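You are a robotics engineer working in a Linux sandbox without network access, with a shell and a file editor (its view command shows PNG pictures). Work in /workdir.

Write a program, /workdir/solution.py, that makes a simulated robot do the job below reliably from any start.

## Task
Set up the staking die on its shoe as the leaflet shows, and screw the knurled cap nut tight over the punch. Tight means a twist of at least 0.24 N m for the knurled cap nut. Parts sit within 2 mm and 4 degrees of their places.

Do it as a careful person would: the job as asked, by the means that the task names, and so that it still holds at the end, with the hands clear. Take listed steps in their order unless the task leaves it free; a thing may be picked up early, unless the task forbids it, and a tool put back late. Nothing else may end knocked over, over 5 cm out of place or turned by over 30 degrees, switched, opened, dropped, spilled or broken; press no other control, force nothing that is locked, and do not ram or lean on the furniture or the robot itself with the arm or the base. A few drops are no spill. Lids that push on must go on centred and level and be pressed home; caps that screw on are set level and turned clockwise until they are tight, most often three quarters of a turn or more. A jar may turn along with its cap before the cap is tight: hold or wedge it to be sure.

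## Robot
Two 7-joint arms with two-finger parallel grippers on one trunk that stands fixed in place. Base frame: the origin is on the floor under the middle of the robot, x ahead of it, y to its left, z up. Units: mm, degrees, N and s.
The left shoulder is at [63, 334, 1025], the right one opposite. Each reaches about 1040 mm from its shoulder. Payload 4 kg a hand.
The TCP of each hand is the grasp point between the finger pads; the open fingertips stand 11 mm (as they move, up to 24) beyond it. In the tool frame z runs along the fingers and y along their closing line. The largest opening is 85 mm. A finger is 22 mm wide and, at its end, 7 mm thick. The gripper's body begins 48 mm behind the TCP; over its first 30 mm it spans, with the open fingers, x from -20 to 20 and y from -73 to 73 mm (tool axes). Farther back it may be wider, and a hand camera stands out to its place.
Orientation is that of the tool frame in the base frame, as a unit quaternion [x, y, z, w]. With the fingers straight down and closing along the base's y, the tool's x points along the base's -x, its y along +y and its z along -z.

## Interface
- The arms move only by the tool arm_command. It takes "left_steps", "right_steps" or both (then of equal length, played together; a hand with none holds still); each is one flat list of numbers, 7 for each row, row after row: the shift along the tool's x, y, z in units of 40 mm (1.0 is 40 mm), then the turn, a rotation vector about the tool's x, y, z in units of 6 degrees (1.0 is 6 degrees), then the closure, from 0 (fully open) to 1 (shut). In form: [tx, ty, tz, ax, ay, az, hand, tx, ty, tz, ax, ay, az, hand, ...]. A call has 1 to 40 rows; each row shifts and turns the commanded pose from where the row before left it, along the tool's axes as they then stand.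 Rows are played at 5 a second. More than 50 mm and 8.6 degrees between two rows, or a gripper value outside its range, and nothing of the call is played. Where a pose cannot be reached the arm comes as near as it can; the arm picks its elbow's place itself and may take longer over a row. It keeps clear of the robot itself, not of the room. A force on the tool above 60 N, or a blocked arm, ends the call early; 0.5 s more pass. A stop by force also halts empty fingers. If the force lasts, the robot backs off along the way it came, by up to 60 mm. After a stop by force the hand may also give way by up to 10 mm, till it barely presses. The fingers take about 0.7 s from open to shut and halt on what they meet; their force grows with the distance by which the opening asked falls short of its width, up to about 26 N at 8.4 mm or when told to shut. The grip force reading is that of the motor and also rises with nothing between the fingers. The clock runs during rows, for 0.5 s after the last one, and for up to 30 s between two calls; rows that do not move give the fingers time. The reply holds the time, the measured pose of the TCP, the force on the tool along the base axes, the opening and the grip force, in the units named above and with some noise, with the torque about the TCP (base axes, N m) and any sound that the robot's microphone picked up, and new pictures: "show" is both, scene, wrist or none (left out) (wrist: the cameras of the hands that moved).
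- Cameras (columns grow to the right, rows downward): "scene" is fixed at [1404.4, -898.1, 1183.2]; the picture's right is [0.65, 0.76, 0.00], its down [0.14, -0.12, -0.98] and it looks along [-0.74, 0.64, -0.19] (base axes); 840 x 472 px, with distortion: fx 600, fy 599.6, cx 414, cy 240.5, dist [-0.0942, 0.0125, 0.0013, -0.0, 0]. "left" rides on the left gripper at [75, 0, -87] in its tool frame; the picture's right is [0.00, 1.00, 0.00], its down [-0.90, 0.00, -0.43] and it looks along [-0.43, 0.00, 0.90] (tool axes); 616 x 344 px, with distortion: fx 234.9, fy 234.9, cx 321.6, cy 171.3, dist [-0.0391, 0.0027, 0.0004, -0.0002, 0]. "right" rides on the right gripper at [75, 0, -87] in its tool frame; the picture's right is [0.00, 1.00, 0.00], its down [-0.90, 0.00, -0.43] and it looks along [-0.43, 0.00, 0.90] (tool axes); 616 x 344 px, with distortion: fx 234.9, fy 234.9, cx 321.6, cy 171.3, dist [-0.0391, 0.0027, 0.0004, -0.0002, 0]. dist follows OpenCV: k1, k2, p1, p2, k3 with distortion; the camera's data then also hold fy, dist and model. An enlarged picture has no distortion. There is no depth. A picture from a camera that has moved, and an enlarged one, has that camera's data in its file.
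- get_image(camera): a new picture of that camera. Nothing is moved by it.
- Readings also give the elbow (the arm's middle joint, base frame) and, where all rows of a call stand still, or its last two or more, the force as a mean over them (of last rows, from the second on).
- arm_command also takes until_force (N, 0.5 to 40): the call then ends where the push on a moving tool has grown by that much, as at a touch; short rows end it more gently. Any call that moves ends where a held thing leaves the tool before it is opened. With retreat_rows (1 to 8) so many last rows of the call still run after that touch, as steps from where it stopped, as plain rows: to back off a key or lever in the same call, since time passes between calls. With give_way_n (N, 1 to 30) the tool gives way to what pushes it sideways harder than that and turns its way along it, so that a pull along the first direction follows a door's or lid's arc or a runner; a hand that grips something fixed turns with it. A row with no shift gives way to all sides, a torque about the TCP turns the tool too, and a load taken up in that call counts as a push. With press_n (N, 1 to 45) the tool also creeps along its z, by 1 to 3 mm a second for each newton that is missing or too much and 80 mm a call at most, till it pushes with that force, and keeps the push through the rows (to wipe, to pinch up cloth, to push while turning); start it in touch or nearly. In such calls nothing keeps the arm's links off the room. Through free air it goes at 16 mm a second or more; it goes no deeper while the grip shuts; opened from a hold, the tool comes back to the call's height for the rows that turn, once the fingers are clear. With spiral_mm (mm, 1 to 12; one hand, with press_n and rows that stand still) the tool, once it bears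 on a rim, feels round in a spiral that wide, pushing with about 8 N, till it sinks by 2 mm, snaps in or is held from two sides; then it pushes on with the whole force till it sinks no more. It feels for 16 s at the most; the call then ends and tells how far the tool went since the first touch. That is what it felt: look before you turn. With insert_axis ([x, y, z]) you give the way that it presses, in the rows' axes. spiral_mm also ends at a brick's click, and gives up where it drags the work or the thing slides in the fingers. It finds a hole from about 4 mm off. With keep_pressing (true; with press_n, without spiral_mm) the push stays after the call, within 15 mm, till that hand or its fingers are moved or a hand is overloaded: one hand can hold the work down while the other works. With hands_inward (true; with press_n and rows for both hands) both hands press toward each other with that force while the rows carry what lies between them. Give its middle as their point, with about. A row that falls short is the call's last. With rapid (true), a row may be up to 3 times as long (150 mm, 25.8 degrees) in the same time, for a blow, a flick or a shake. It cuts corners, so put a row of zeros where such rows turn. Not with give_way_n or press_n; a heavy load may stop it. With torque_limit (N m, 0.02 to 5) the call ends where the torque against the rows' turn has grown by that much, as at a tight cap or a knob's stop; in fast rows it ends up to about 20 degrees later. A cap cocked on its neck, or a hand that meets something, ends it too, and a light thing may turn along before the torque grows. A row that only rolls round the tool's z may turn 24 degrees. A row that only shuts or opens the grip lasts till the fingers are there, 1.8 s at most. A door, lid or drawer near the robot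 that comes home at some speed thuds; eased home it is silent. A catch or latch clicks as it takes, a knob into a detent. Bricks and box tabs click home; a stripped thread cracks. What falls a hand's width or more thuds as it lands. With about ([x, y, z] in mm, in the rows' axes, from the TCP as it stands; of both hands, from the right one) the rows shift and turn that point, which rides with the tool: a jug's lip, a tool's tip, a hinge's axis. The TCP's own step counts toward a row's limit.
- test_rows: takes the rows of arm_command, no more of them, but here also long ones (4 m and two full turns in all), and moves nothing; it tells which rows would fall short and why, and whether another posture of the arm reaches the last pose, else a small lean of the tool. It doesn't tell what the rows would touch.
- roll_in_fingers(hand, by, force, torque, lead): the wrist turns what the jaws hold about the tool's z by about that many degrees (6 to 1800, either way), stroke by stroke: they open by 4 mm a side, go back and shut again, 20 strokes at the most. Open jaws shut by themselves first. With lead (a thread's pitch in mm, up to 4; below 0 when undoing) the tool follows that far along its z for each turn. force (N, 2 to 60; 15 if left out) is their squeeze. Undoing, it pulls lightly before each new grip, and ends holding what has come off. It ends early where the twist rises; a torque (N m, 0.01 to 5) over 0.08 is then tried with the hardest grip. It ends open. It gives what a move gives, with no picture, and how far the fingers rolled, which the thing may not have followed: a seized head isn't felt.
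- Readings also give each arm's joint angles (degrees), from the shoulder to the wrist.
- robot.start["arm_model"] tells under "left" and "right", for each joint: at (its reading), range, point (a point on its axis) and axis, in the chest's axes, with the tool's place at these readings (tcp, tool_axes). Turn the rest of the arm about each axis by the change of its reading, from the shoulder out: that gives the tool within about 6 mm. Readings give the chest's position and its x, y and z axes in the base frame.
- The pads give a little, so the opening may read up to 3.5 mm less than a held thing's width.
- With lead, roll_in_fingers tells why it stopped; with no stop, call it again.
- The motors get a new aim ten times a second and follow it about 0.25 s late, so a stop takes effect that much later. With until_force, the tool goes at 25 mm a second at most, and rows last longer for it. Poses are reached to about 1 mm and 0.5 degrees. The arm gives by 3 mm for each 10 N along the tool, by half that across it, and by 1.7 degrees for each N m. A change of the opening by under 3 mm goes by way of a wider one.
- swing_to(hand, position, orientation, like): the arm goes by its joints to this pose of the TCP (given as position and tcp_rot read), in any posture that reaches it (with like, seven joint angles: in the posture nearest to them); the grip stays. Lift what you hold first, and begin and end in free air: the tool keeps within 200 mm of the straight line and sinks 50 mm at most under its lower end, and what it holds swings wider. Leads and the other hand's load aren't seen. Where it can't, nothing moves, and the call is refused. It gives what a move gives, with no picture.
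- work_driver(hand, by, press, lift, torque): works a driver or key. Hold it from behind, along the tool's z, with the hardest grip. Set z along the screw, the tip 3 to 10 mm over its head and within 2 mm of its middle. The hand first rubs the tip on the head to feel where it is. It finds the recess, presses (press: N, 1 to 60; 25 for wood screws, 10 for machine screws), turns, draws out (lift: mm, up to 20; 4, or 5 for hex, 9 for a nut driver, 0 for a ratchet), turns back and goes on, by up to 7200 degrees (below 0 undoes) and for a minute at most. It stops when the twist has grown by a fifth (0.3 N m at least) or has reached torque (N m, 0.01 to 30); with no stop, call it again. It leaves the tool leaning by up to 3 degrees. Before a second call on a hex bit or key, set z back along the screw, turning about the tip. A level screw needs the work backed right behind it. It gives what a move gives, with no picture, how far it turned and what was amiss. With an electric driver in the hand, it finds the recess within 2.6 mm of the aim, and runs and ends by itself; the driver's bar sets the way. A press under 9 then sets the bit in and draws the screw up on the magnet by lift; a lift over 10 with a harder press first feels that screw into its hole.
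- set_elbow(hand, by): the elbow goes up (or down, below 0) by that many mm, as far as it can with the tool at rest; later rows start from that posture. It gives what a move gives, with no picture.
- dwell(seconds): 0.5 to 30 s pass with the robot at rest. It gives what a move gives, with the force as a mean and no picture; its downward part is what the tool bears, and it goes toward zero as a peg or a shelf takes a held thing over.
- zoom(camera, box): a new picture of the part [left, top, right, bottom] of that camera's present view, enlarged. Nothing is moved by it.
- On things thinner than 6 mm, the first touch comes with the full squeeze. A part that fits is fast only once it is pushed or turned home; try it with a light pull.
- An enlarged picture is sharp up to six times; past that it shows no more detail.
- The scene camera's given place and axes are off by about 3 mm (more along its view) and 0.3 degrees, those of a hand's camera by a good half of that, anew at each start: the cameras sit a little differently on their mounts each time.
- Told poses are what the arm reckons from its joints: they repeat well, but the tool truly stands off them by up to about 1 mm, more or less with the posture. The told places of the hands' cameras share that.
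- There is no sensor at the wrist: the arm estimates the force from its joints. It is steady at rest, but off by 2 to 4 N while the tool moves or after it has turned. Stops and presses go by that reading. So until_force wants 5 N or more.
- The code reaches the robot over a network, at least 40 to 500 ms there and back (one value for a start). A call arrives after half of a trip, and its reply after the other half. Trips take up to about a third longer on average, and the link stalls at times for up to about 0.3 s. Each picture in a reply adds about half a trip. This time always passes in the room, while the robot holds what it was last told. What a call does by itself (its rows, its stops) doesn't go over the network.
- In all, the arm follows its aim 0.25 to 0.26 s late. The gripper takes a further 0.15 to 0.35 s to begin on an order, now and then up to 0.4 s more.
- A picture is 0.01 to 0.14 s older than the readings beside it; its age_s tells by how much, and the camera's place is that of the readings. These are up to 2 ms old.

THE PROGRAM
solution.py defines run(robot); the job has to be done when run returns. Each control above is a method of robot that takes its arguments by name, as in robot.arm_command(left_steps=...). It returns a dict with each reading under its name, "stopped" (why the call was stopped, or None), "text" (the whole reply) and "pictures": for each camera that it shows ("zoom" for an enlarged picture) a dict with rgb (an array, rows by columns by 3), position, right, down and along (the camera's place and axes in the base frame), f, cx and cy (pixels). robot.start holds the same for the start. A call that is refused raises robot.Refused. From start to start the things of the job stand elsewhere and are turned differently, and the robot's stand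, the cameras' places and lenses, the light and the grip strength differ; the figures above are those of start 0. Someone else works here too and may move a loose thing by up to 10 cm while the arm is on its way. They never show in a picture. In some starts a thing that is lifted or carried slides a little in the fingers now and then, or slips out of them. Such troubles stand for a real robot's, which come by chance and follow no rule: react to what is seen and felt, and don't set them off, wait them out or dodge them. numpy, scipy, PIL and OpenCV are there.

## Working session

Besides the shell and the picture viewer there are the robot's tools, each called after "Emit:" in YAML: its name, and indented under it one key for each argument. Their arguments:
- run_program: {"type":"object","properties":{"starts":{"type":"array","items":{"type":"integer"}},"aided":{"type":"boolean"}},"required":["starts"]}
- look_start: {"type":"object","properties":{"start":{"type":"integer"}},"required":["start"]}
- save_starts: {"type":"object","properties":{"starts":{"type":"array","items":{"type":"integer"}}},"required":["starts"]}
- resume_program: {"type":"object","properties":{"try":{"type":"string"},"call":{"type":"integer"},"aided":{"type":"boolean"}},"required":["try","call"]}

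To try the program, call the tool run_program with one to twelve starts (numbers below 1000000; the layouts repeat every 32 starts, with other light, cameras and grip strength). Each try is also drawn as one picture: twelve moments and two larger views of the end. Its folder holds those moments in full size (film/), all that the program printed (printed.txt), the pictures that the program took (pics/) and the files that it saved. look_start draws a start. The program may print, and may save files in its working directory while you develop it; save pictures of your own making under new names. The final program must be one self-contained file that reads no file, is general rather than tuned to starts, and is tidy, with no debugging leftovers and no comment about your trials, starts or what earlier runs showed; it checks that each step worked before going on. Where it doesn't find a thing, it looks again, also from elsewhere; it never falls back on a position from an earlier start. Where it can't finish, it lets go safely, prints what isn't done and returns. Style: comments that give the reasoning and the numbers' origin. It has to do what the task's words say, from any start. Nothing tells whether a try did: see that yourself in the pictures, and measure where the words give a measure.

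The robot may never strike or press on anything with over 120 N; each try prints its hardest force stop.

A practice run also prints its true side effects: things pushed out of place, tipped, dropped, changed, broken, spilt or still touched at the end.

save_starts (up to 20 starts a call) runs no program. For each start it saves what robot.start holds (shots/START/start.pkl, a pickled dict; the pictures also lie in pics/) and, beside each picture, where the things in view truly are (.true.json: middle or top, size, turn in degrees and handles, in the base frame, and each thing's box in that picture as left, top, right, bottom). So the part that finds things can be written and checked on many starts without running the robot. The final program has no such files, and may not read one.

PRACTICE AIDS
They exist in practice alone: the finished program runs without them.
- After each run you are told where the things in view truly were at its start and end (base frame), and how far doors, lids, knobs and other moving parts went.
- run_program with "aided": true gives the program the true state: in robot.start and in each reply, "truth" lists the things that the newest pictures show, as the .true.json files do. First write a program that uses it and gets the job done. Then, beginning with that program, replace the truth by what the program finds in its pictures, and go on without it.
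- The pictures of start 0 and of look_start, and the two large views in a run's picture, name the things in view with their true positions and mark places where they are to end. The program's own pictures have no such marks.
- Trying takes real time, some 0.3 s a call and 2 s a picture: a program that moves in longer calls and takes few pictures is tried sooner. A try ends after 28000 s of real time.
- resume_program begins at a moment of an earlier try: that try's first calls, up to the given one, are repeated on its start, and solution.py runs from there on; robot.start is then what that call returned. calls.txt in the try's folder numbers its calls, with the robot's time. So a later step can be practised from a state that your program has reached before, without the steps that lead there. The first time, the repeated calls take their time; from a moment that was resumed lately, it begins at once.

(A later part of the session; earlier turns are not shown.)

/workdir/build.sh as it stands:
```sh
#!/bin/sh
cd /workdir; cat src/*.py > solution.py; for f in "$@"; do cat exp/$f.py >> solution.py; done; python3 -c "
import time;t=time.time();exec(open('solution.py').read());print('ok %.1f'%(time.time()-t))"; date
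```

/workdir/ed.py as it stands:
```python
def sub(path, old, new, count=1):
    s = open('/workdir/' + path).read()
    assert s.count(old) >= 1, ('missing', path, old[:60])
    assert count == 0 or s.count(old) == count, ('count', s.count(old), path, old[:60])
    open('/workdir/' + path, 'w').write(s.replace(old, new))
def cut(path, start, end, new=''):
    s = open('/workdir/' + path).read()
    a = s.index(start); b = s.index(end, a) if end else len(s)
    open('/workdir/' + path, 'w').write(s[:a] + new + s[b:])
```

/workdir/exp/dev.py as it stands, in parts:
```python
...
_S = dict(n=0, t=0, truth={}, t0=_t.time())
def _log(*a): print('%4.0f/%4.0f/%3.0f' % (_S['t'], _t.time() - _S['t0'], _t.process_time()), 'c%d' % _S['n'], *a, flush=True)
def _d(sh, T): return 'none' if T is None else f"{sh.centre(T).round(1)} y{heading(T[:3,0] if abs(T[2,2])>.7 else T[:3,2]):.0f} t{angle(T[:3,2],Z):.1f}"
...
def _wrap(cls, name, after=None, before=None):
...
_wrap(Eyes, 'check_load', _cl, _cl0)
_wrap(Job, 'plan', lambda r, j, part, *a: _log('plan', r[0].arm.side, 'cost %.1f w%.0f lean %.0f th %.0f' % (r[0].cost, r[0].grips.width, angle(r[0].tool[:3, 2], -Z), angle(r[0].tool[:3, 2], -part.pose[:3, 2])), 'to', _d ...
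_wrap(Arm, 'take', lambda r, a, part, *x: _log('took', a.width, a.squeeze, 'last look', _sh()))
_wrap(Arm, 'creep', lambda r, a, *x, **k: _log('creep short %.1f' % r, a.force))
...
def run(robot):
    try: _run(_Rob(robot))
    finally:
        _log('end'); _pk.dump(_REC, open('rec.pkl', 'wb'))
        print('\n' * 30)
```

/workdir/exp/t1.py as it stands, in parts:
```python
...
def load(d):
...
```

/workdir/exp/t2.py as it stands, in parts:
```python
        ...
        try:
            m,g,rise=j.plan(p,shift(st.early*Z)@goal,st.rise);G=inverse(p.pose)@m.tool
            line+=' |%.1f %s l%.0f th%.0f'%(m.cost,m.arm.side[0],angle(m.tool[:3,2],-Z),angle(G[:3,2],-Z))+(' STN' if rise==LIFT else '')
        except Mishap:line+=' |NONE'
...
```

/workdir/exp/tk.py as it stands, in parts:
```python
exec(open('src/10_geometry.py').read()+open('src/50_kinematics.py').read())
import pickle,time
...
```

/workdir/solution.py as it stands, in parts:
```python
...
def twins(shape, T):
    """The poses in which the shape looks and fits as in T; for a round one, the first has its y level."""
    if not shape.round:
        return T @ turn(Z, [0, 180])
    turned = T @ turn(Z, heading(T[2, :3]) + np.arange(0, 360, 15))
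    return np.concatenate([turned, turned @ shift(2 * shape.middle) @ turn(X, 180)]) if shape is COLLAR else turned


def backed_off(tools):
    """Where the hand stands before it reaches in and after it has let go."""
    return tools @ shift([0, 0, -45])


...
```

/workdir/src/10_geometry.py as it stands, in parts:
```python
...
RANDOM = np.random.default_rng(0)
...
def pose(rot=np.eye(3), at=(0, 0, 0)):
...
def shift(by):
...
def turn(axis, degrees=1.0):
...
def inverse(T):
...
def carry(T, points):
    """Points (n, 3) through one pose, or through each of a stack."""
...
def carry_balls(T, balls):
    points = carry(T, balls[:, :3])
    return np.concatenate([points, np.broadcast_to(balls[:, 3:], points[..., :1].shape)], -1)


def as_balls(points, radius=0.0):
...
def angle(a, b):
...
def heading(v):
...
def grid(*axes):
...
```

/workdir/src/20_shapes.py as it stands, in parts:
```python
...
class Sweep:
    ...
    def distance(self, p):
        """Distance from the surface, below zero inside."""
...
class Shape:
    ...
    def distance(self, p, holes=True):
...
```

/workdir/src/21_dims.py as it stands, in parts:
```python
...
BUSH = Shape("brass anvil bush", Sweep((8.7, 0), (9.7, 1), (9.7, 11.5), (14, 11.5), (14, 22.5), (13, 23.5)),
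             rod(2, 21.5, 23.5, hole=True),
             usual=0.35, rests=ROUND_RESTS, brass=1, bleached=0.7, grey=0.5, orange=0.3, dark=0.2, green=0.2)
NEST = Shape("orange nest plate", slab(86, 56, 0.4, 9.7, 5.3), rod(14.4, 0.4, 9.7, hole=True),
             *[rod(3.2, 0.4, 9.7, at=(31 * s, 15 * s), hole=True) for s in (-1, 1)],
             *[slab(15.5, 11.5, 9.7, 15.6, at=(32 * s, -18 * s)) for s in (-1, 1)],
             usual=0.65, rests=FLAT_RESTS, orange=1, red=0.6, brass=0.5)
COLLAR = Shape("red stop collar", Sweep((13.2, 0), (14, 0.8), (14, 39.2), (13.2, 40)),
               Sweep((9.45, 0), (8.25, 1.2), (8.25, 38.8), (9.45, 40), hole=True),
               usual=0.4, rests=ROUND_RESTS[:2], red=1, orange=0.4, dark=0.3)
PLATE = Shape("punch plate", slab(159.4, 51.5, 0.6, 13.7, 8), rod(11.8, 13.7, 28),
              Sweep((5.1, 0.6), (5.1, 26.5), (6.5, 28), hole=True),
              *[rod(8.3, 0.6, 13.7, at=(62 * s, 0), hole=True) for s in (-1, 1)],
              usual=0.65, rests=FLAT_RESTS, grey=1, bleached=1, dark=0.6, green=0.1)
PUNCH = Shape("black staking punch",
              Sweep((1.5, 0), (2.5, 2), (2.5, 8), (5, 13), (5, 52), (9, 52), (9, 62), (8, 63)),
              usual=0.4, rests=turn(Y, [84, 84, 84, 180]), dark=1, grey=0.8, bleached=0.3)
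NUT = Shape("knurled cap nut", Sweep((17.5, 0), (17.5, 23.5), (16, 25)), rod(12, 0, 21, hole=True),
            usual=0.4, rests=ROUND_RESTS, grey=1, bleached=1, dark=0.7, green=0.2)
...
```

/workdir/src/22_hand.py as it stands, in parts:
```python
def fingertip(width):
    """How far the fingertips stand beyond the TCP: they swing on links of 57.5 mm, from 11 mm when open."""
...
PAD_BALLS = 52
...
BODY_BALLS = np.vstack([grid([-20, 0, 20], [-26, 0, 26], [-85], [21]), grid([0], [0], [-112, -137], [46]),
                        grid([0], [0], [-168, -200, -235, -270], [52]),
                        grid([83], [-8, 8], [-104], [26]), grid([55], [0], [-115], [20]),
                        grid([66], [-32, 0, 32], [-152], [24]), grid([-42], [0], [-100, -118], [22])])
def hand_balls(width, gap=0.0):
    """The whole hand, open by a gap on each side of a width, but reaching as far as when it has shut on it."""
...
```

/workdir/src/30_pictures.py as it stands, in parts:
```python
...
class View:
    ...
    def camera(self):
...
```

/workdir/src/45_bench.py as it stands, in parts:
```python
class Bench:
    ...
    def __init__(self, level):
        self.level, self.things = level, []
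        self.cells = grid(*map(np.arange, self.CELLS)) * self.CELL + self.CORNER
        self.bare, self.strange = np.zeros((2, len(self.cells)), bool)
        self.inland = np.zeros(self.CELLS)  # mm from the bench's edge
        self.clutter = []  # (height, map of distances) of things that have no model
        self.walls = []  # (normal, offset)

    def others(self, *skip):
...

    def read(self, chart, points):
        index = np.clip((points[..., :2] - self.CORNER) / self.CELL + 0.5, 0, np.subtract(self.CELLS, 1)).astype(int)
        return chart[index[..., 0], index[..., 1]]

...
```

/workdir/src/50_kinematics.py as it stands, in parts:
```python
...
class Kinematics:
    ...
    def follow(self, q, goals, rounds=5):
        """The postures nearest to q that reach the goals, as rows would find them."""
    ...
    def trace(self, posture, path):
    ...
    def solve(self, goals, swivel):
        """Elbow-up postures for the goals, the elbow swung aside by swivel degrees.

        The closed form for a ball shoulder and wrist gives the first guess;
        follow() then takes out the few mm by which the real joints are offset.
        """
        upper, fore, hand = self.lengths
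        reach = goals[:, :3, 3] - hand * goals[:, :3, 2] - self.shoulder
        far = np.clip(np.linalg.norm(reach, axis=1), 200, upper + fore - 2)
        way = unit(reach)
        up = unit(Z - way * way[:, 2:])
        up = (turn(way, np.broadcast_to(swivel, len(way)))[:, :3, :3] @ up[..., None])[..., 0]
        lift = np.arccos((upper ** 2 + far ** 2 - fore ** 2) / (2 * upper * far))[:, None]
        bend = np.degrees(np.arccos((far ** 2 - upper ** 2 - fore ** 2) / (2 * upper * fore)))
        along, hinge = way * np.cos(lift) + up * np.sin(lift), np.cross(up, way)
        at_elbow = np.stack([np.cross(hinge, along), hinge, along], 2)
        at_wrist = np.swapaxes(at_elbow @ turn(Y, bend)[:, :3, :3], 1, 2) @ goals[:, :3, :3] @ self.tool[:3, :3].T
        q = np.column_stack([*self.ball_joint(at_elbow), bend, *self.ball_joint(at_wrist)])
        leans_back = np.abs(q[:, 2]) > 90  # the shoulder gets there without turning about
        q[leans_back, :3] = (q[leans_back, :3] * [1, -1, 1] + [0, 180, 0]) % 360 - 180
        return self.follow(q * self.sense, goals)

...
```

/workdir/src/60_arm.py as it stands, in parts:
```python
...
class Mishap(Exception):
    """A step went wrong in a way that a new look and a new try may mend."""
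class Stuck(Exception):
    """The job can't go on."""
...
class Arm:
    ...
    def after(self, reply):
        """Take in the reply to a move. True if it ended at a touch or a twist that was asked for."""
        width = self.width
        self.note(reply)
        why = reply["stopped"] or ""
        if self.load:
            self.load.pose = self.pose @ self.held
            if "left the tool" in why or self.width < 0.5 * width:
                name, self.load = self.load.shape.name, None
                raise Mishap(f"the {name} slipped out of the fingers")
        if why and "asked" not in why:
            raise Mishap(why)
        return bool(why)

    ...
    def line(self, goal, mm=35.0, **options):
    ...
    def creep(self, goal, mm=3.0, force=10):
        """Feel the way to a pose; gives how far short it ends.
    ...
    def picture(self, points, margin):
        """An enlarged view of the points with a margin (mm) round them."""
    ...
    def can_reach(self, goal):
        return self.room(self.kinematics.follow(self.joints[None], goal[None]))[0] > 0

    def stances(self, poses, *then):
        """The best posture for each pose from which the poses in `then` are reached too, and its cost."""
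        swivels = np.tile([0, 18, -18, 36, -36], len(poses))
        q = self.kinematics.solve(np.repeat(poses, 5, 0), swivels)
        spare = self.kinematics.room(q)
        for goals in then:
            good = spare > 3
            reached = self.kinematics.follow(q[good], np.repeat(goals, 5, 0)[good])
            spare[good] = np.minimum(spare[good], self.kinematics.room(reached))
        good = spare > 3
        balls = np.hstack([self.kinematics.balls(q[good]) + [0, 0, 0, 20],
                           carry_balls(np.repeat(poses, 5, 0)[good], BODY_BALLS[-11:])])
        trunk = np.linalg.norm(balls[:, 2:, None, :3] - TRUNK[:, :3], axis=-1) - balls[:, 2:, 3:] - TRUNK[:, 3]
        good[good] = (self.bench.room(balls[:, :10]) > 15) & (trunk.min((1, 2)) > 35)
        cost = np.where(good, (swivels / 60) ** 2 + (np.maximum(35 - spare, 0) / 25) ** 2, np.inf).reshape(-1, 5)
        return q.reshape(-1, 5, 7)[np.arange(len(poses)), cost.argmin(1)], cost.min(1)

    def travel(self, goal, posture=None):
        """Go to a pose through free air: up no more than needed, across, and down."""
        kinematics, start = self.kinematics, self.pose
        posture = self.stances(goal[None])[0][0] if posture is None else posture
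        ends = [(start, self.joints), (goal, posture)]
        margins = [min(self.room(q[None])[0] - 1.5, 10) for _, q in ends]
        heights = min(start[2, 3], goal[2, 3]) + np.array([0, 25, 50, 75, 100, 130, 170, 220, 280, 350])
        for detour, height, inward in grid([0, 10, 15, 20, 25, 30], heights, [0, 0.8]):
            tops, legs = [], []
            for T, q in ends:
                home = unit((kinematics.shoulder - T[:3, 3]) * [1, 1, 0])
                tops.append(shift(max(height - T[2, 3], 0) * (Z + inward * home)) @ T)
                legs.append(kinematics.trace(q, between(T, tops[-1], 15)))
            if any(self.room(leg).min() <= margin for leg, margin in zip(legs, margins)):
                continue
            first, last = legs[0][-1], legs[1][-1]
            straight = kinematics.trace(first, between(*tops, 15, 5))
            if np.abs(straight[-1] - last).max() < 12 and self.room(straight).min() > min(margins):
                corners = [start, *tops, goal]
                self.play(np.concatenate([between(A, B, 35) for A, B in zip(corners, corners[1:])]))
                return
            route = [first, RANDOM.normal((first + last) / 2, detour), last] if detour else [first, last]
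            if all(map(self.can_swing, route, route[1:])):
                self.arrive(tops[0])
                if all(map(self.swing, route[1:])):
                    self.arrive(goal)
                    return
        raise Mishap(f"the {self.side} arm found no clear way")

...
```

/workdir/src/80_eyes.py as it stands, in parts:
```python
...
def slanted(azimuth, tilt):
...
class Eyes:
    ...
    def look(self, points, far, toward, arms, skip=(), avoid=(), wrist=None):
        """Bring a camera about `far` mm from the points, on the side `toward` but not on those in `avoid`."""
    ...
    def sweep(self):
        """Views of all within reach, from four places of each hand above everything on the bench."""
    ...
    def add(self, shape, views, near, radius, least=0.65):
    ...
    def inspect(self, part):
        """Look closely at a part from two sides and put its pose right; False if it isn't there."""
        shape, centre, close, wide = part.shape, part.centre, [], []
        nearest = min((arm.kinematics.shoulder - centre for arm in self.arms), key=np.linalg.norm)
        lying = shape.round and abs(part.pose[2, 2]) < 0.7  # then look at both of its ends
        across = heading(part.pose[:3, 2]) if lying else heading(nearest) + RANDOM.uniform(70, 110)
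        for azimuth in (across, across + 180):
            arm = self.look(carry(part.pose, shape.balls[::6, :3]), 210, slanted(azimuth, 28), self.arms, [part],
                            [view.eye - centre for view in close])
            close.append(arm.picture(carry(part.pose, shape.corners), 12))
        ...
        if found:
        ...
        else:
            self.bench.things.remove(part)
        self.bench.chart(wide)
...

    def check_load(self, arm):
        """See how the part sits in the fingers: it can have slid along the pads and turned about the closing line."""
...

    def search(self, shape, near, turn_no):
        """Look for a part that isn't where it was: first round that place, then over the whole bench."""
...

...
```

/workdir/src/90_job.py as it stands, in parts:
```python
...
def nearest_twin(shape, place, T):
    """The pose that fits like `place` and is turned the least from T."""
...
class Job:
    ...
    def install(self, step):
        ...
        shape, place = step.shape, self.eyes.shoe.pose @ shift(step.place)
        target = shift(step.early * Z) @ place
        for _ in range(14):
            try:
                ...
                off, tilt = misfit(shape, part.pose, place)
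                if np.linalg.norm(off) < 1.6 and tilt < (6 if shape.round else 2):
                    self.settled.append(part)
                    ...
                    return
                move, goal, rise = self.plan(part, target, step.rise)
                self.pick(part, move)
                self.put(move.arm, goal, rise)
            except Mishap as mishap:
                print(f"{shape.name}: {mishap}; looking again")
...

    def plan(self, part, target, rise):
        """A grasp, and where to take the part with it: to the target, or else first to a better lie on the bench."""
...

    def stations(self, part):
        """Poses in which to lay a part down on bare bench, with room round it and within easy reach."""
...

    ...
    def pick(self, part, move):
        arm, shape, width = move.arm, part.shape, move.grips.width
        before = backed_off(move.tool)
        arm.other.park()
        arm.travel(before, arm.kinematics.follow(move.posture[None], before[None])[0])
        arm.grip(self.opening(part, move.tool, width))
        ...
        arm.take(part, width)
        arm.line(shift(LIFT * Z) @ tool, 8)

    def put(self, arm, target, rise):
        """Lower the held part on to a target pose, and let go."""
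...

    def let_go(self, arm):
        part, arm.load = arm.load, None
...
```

```bash
cd /workdir && cat > src/70_grasps.py <<'EOF'
# ---------------------------------------------------------------------------
# Choosing grasps
# ---------------------------------------------------------------------------

# For each way to hold a shape: the tool's pose in the shape's frame, the width between the pads, and a cost.
Grips = namedtuple("Grips", "poses widths costs")


def pinches(shape, width, frame, half, cost=0.0, leans=np.arange(-180, 180, 7.5)):
    """All ways to pinch a shape by one pair of faces; they cost more as the pads cover less.

    `frame` lies midway between the faces with its y along the closing line,
    and `half` is half their size along its x and z.
    """
    tip = fingertip(width)
    lean, depth, aside = grid(leans, [1, 2.5, 4, 6, 9, 12], [0, -6, 6] if shape.round else [0]).T
    tools = turn(Y, lean + 180) @ shift(np.outer(aside, X) + np.outer(depth - tip, Z))
    face = carry(inverse(tools), grid(np.linspace(-1, 1, 9) * half[0], [0], np.linspace(-1, 1, 9) * half[1]))
    covered = ((np.abs(face[..., 0]) < 11.5) & (face[..., 2] < tip)).mean(1)
    hand = carry_balls(frame @ tools, hand_balls(width)[PAD_BALLS:])
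    good = (covered > 0.5) & ((shape.distance(hand[..., :3], holes=False) - hand[..., 3]).min(1) > 1)
    costs = cost + 8 * (1 - covered) ** 2 + depth / 100 + np.abs(aside) / 8
    return Grips((frame @ tools)[good], np.full(good.sum(), width), costs[good])


def by_the_ends(shape, cost):
    return pinches(shape, shape.size[2], shift(shape.middle) @ turn(X, 90), (5, 5), cost, leans=[0])


# Off its middle, a plate's weight turns it in the fingers; hence the costs.
GRIPS = {shape: Grips(*map(np.concatenate, zip(*ways))) for shape, ways in {
    BUSH: [pinches(BUSH, 28, shift([0, 0, 17.5]), (5, 5.5)), by_the_ends(BUSH, 2)],
    NEST: [pinches(NEST, 56, shift([x, 0, 5]), (11, 5), abs(x) / 10) for x in (0, -15, 15, -30, 30)]
    + [pinches(NEST, 10, shift([0, 21, 5]) @ turn(X, -90), (11, 6), 3)],
    COLLAR: [pinches(COLLAR, 28, shift([0, 0, z]), (5, 10)) for z in (28, 20)] + [by_the_ends(COLLAR, 2)],
    PLATE: [pinches(PLATE, 52, shift([x, 0, 7]), (11, 7), abs(x) / 10) for x in (0, -20, 20, -45, 45)]
    + [pinches(PLATE, 14, shift([x, 16, 7]) @ turn(X, -90), (11, 9), 4) for x in (-32, 32)],
    PUNCH: [pinches(PUNCH, 18, shift([0, 0, 57]), (4, 5)), pinches(PUNCH, 10, shift([0, 0, 37]), (4, 10), 1),
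            by_the_ends(PUNCH, 5)],
    NUT: [pinches(NUT, 35.6, shift([0, 0, 15]), (6, 8)), by_the_ends(NUT, 2)],
}.items()}
LEAST_GAP = 3.5  # between an open finger and the part
LIFT = 30  # how far a part is lifted before it is carried, and lowered on to the bench


def twins(shape, T):
    """The poses in which the shape looks and fits as in T; for a round one, the first has its y level."""
    if not shape.round:
        return T @ turn(Z, [0, 180])
    turned = T @ turn(Z, heading(T[2, :3]) + np.arange(0, 360, 15))
    return np.concatenate([turned, turned @ shift(2 * shape.middle) @ turn(X, 180)]) if shape is COLLAR else turned


def backed_off(tools):
    """Where the hand stands before it reaches in and after it has let go."""
    return tools @ shift([0, 0, -45])


class Site:
    """A pose at which a part is picked up or put down, and what that costs by (arm, grip, twin).

    The costs start as lower bounds, and are worked out for the promising grips only.
    """

    def __init__(self, arms, part, T, rise=LIFT, grips=None):
        self.arms, self.bench, self.part, self.pose, self.rise = arms, arms[0].bench, part, T, rise
        self.grips = grips or GRIPS[part.shape]
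        self.tools = twins(part.shape, T) @ self.grips.poses[:, None]
        widths, which = np.unique(self.grips.widths, return_inverse=True)
        self.hands = np.array([hand_balls(width, LEAST_GAP) for width in widths])[which]
        lowest = (self.hands @ np.swapaxes(as_balls(self.tools[..., 2, :3], -1), 1, 2)).min(1) + self.tools[..., 2, 3]
        lean = angle(self.tools[..., :3, 2], -Z)
        # A punch that is put into its hole by a level hand shows its point and the hole to the camera.
        liked = 70 if part.shape is PUNCH and rise > LIFT else 0
        bound = np.where((lowest > self.bench.level + 1) & (lean < 93), ((lean - liked) / 45) ** 2, np.inf)
        self.costs = np.stack([bound] * len(arms))
        self.postures = np.zeros((*self.costs.shape, 7))
        self.known = np.zeros(len(bound), bool)

    def work_out(self, chosen):
        """The hand must be clear and within reach there, back along its fingers, and on its way up."""
        chosen = chosen[~self.known[chosen]]
        self.known[chosen] = True
        index, twin = np.nonzero(np.isfinite(self.costs[0, chosen]))
        grip = chosen[index]
        tools, room = self.tools[grip, twin], np.full(len(grip), np.inf)
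        for up, back in ((0, 0), (0, 12), (0, 28), (0, 45), (0.15, 0), (0.4, 0), (0.7, 0), (1, 0)):
            good = room > 1
            moved = shift(up * self.rise * Z) @ tools[good] @ shift(-back * Z)
            hands = carry_balls(moved, self.hands[grip[good]])
            room[good] = np.minimum(room[good], self.bench.room(hands, [self.part]))
        good = room > 1
        self.costs[:, grip, twin] += np.where(good, 2.5 / np.maximum(room, 1) ** 1.5, np.inf)
        grip, twin, tools = grip[good], twin[good], tools[good]
        for i, arm in enumerate(self.arms if len(tools) else []):
            self.postures[i, grip, twin], strain = arm.stances(tools, backed_off(tools), shift(self.rise * Z) @ tools)
            self.costs[i, grip, twin] += strain


Move = namedtuple("Move", "cost arm width tool posture", defaults=[None] * 4)


def best_move(pick, put, limit=np.inf):
    """The cheapest grasp that serves at both sites, if it costs less than the limit."""
    while True:
        totals = pick.grips.costs + pick.costs.min(2) + put.costs.min(2)
        order = np.argsort(totals.min(0))[:np.sum(totals.min(0) < limit)]
        if not len(order):
            return Move(np.inf)
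        unknown = ~(pick.known & put.known)[order]
        if not unknown[0]:
            break
        batch = order[unknown][:30]
        pick.work_out(batch)
        put.work_out(batch[np.isfinite(pick.costs[:, batch]).any((0, 2))])
    grip = order[0]
    arm = totals[:, grip].argmin()
    way = np.abs(pick.postures[arm, grip, :, None] - put.postures[arm, grip]).max(2)
    twin = (pick.costs[arm, grip, :, None] + put.costs[arm, grip] + way / 250).min(1).argmin()
    return Move(totals[arm, grip], pick.arms[arm], pick.grips.widths[grip], pick.tools[grip, twin],
                pick.postures[arm, grip, twin])


EOF
python3 - <<'EOF'
from ed import *
sub('src/10_geometry.py',"""    points = carry(T, balls[:, :3])
    return np.concatenate([points, np.broadcast_to(balls[:, 3:], points[..., :1].shape)], -1)""","""    points = carry(T, balls[..., :3])
    return np.concatenate([points, np.broadcast_to(balls[..., 3:], points[..., :1].shape)], -1)""")
sub('src/50_kinematics.py',"""        The closed form for a ball shoulder and wrist gives the first guess;
        follow() then takes out the few mm by which the real joints are offset.
""","""        This is the closed form for a ball shoulder and wrist. The real joints
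        are offset by a few mm; follow() takes that out.
""")
sub('src/50_kinematics.py',"        return self.follow(q * self.sense, goals)","        return q * self.sense")
cut('src/60_arm.py',"        swivels = np.tile(","        trunk = ","""        swivels = np.tile([0, 18, -18, 36, -36], len(poses))
        q = self.kinematics.solve(np.repeat(poses, 5, 0), swivels)
        spare = self.kinematics.room(q)
        for goals in then:
            reached = self.kinematics.solve(np.repeat(goals, 5, 0), swivels)
            spare = np.minimum(spare, self.kinematics.room(reached)) * (np.abs(reached - q).max(1) < 60)
        good = spare > 5
        balls = np.hstack([self.kinematics.balls(q[good]) + [0, 0, 0, 20],
                           carry_balls(np.repeat(poses, 5, 0)[good], BODY_BALLS[-11:])])
""")
sub('src/60_arm.py',"        posture = self.stances(goal[None])[0][0] if posture is None else posture\n","        posture = kinematics.trace(self.stances(goal[None])[0][0] if posture is None else posture, goal[None])[0]\n")
sub('src/60_arm.py',"""                name, self.load = self.load.shape.name, None
                raise Mishap(f"the {name} slipped out of the fingers")""","""                self.bench.lose(self.load)
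                self.load = None
                raise Mishap("it slipped out of the fingers")""")
sub('src/60_arm.py',"self.room(self.kinematics.follow(self.joints[None], goal[None]))[0] > 0","self.room(self.kinematics.trace(self.joints, goal[None]))[0] > 0")
sub('src/45_bench.py',"""    def read(self""","""    def lose(self, thing):
        self.things.remove(thing)
        self.lost_at.setdefault(thing.shape, thing.centre)

    def read(self""")
sub('src/45_bench.py',"""        self.walls = []""","""        self.lost_at = {}  # by shape: where a missing part was seen last
        self.walls = []""")
sub('src/80_eyes.py',"            self.bench.things.remove(part)","            self.bench.lose(part)")
cut('src/80_eyes.py',"    def search(",None,'''    def views_round(self, centre):
        """Two views of the bench round a point."""
        patch, views = np.append(centre[:2], self.bench.level + 15) + grid([-70, 0, 70], [-70, 0, 70], [0]), []
        for azimuth in RANDOM.uniform(0, 360) + np.array([0, 180]):
            arm = self.look(patch, 340, slanted(azimuth, 22), self.arms, avoid=[view.eye - centre for view in views])
            views.append(arm.picture(patch, 50))
        return views

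    def candidates(self, shape, settled):
        """Where a part may be: where it was, then round that place, then anywhere on the bench."""
        yield from [thing for thing in self.bench.others(*settled) if thing.shape is shape][-1:]
        for _ in range(2):
            for centre in [self.bench.lost_at[shape]] if shape in self.bench.lost_at else []:
                yield self.add(shape, self.views_round(centre), centre, 260, least=0.5)
            yield self.add(shape, self.sweep(), self.shoe.centre, 520, least=0.45)
            for centre in carry(self.shoe.pose, grid([0, -200, 200], [-100, 100], [0])):
                yield self.add(shape, self.views_round(centre), centre, 260, least=0.5)

    def locate(self, shape, settled):
        """A part of this shape that is not among the settled ones, freshly and closely seen."""
        for part in self.candidates(shape, settled):
            if part and self.inspect(part):
                self.bench.lost_at.pop(shape, None)
                return part
        raise Stuck(f"the {shape.name} is nowhere to be seen")


''')
cut('src/90_job.py',"        target = shift(step.early","        for _ in range(14)")
sub('src/90_job.py',"< 1.6 and","< 2 and")
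cut('src/90_job.py',"                move, goal, rise = ","            except Mishap as mishap","""                move, station = self.plan(part, Site(self.arms, part, shift(step.early * Z) @ place, step.rise))
                self.pick(part, move)
                if station:
                    self.put(move.arm, station.pose, LIFT)
                else:
                    self.put(move.arm, place, step.rise + step.early, step.early)
""")
cut('src/90_job.py',"    def plan(","    def stations(",'''    def plan(self, part, goal):
        """A grasp, and the station on the bench at which to change grasps if none serves all the way to the goal."""
        start = Site(self.arms, part, part.pose)
        move = best_move(start, goal)
        best, plan = move.cost, (move, None)
        for tried, lie in enumerate(self.stations(part)):
            if best < 6 + tried / 2:
                break
            station = Site(self.arms, part, lie)
            move = best_move(start, station, best)
            if move.arm:
                # A part that lies upside down takes a further stop; the more upright this one, the better.
                further = 15 - 5 * lie[2, 2]
                cost = move.cost + min(best_move(station, goal, further).cost, further) + 1
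                if cost < best:
                    best, plan = cost, (move, station)
        if np.isinf(best):
            raise Mishap("the fingers find no room to take it")
        return plan

''')
sub('src/90_job.py',"move.grips.width","move.width")
sub('src/90_job.py',"arm.travel(before, arm.kinematics.follow(move.posture[None], before[None])[0])","arm.travel(before, move.posture)")
sub('src/90_job.py',"""        arm.line(shift(LIFT * Z) @ tool, 8)
""","""        lifts = shift(np.outer(np.arange(LIFT, 100, 10), Z))  # further if it is still on a pillar or in a hole
        free = self.bench.room(carry_balls(lifts @ part.pose, shape.balls), [part]) > 7
        arm.line(lifts[free.argmax()] @ tool, 8)
""")
cut('src/90_job.py',"    def put(","    def let_go(",'''    def put(self, arm, target, rise, early=0):
        """Lower the held part on to a target pose, as far as the hand has room, and let go."""
        part, shape = arm.load, arm.load.shape
        grip = Grips(inverse(arm.held)[None], [arm.span], [0])
        for short in early + np.array([0, 2, 5]):
            site = Site([arm], part, shift(short * Z) @ target, rise - short, grip)
            site.work_out(np.array([0]))
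            costs = site.costs[0, 0] + np.abs(site.postures[0, 0] - arm.joints).max(1) / 250
            if np.isfinite(costs.min()):
                break
        else:
            raise Mishap("it can't be put there as it is held")
        arm.travel(shift(site.rise * Z) @ site.tools[0, costs.argmin()], site.postures[0, 0, costs.argmin()])
        for _ in range(5):
            self.eyes.check_load(arm)
            tool = nearest_twin(shape, target, part.pose) @ inverse(arm.held)
            above, ends = shift(rise * Z) @ tool, shift(np.outer(np.arange(-1.5, early + 5), Z)) @ tool
            ends = ends[self.bench.room(carry_balls(ends, hand_balls(arm.span, LEAST_GAP)), [part]) > 0]
            if not len(ends) or not arm.can_reach(above):
                raise Mishap("it has slid too far in the fingers")
            far_off = np.abs(carry(above @ arm.held, shape.corners) - carry(part.pose, shape.corners)).max() > 4
            arm.line(above, 10)
            if far_off:
                continue
            if arm.creep(ends[0]) < 5.5:
                self.let_go(arm)
                return
            arm.line(above, 10)
        raise Mishap("it does not slide into its place")

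''')
cut('exp/dev.py',"_wrap(Job, 'plan'","_wrap(Arm, 'take'","""_wrap(Job, 'plan', lambda r, j, part, *a: _log('plan', r[0].arm.side, 'cost %.1f w%.0f lean %.0f th %.0f' % (r[0].cost, r[0].width, angle(r[0].tool[:3, 2], -Z), angle(r[0].tool[:3, 2], -part.pose[:3, 2])), 'STATION ' + _d(part.shape, r[1].pose) if r[1] else ''))
""")
sub('exp/t2.py',"m,g,rise=j.plan(p,shift(st.early*Z)@goal,st.rise)","m,g=j.plan(p,Site(j.arms,p,shift(st.early*Z)@goal,st.rise))")
sub('exp/t2.py',"if rise==LIFT","if g")
EOF
export OMP_NUM_THREADS=1; python3 exp/t1.py 3 4; python3 exp/t2.py 0 6 > /tmp/1 & python3 exp/t2.py 6 12 > /tmp/2; wait; cat /tmp/1 /tmp/2; python3 exp/t3.py
```

```text
323 z740 |leal 0.58 24/62 738.4 |shos 0.48 |racp 0.70 |racr 0.64 |orap 0.71 3/0 |punp 0.71 3/1 |brab 0.25 3/4 |redc 0.49 3/1 |redc 0.38 3/1 |blap 0.42 4/1 |knun 0.41 3/1 t30 0.1
0 |1.4 l l2 th0 |2.9 l l15 th0 |0.4 l l7 th7 |0.3 r l0 th0 |0.8 r l0 th0 |0.9 l l9 th75 |0.5 l l7 th8 t4
1 |1.4 l l3 th0 |2.0 l l0 th0 |0.3 l l1 th0 |0.3 r l0 th0 |1.4 r l9 th0 |0.9 r l2 th83 |0.3 l l3 th0 t4
2 |1.4 r l2 th0 |2.0 l l12 th0 |0.3 r l0 th0 |2.7 l l37 th128 |0.9 l l0 th0 |7.1 r l46 th38 STN |0.3 l l7 th7 t5
3 |1.4 l l4 th0 |2.4 l l0 th0 |0.3 l l1 th0 |3.6 l l23 th112 |1.1 l l3 th0 |2.5 r l25 th60 |0.3 l l1 th0 t4
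4 |1.6 l l9 th7 |3.0 l l7 th0 |0.3 l l0 th0 |1.2 l l30 th30 |0.7 l l3 th0 |1.1 r l2 th83 |2.7 r l38 th53 t5
5 |1.4 r l6 th0 |2.3 r l0 th0 |0.5 l l8 th7 |0.8 l l22 th22 |2.9 r l0 th0 |0.8 l l6 th75 |0.3 r l1 th0 t4
6 |1.6 l l3 th0 |2.1 l l1 th0 |0.3 l l0 th180 |2.7 r l30 th120 |0.5 l l2 th0 |0.9 r l1 th83 |0.7 l l15 th15 t3
7 |2.9 r l15 th23 |1.8 l l0 th0 |0.5 l l8 th7 |0.3 r l8 th7 |3.7 l l16 th0 |0.8 r l8 th75 |0.3 r l1 th0 t4
8 |1.4 l l4 th0 |2.3 l l0 th0 |0.4 r l8 th173 |0.3 r l0 th180 |0.8 r l13 th0 |3.1 r l29 th113 STN |0.4 r l1 th0 t4
9 |1.5 l l3 th0 |4.0 l l16 th0 |0.3 l l1 th180 |0.3 r l8 th172 |5.4 r l22 th15 |2.5 l l15 th112 STN |1.2 r l11 th38 t4
10 |1.4 l l1 th0 |2.5 l l11 th0 |0.6 l l15 th15 |0.3 r l8 th7 |0.5 l l3 th0 |2.7 l l32 th52 |0.5 l l2 th0 t4
11 |1.7 l l7 th8 |2.4 l l1 th0 |0.3 r l0 th0 |0.3 r l0 th0 |0.9 l l7 th0 |1.4 r l15 th82 |0.4 l l0 th0 t4
0 35; 1 44; 2 44; 3 46; 4 42; 5 46; 6 41; 7 47; 8 45; 9 45; 10 42; 11 45; 12 46; 13 40; 14 41; 15 45; 16 45; 17 45; 18 47; 19 45; 20 46; 21 46; 22 41; 23 44; 24 45; 25 47; 26 39; 27 46; 28 46; 29 45; 30 46; 31 44; 
```

```bash
cd /workdir && python3 - <<'EOF'
from ed import *
# keep the tool's reply short: log to a file, print only the program's own lines
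sub('exp/dev.py',"*a, flush=True)","*a, flush=True, file=_LOG)\n_LOG = open('log.txt', 'w') if __name__ != '__main__' or 1 else None\n_print = print\ndef print(*a, **k):\n    if 'file' in k: return _print(*a, **k)\n    _log('>>', *a)\n    if a[0] != 'stroke': _print(*a)")
sub('exp/dev.py',"        print('\\n' * 30)\n","")
EOF
./build.sh dev; rm -f log.txt
```

```text
ok 0.3
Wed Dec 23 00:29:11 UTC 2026
```

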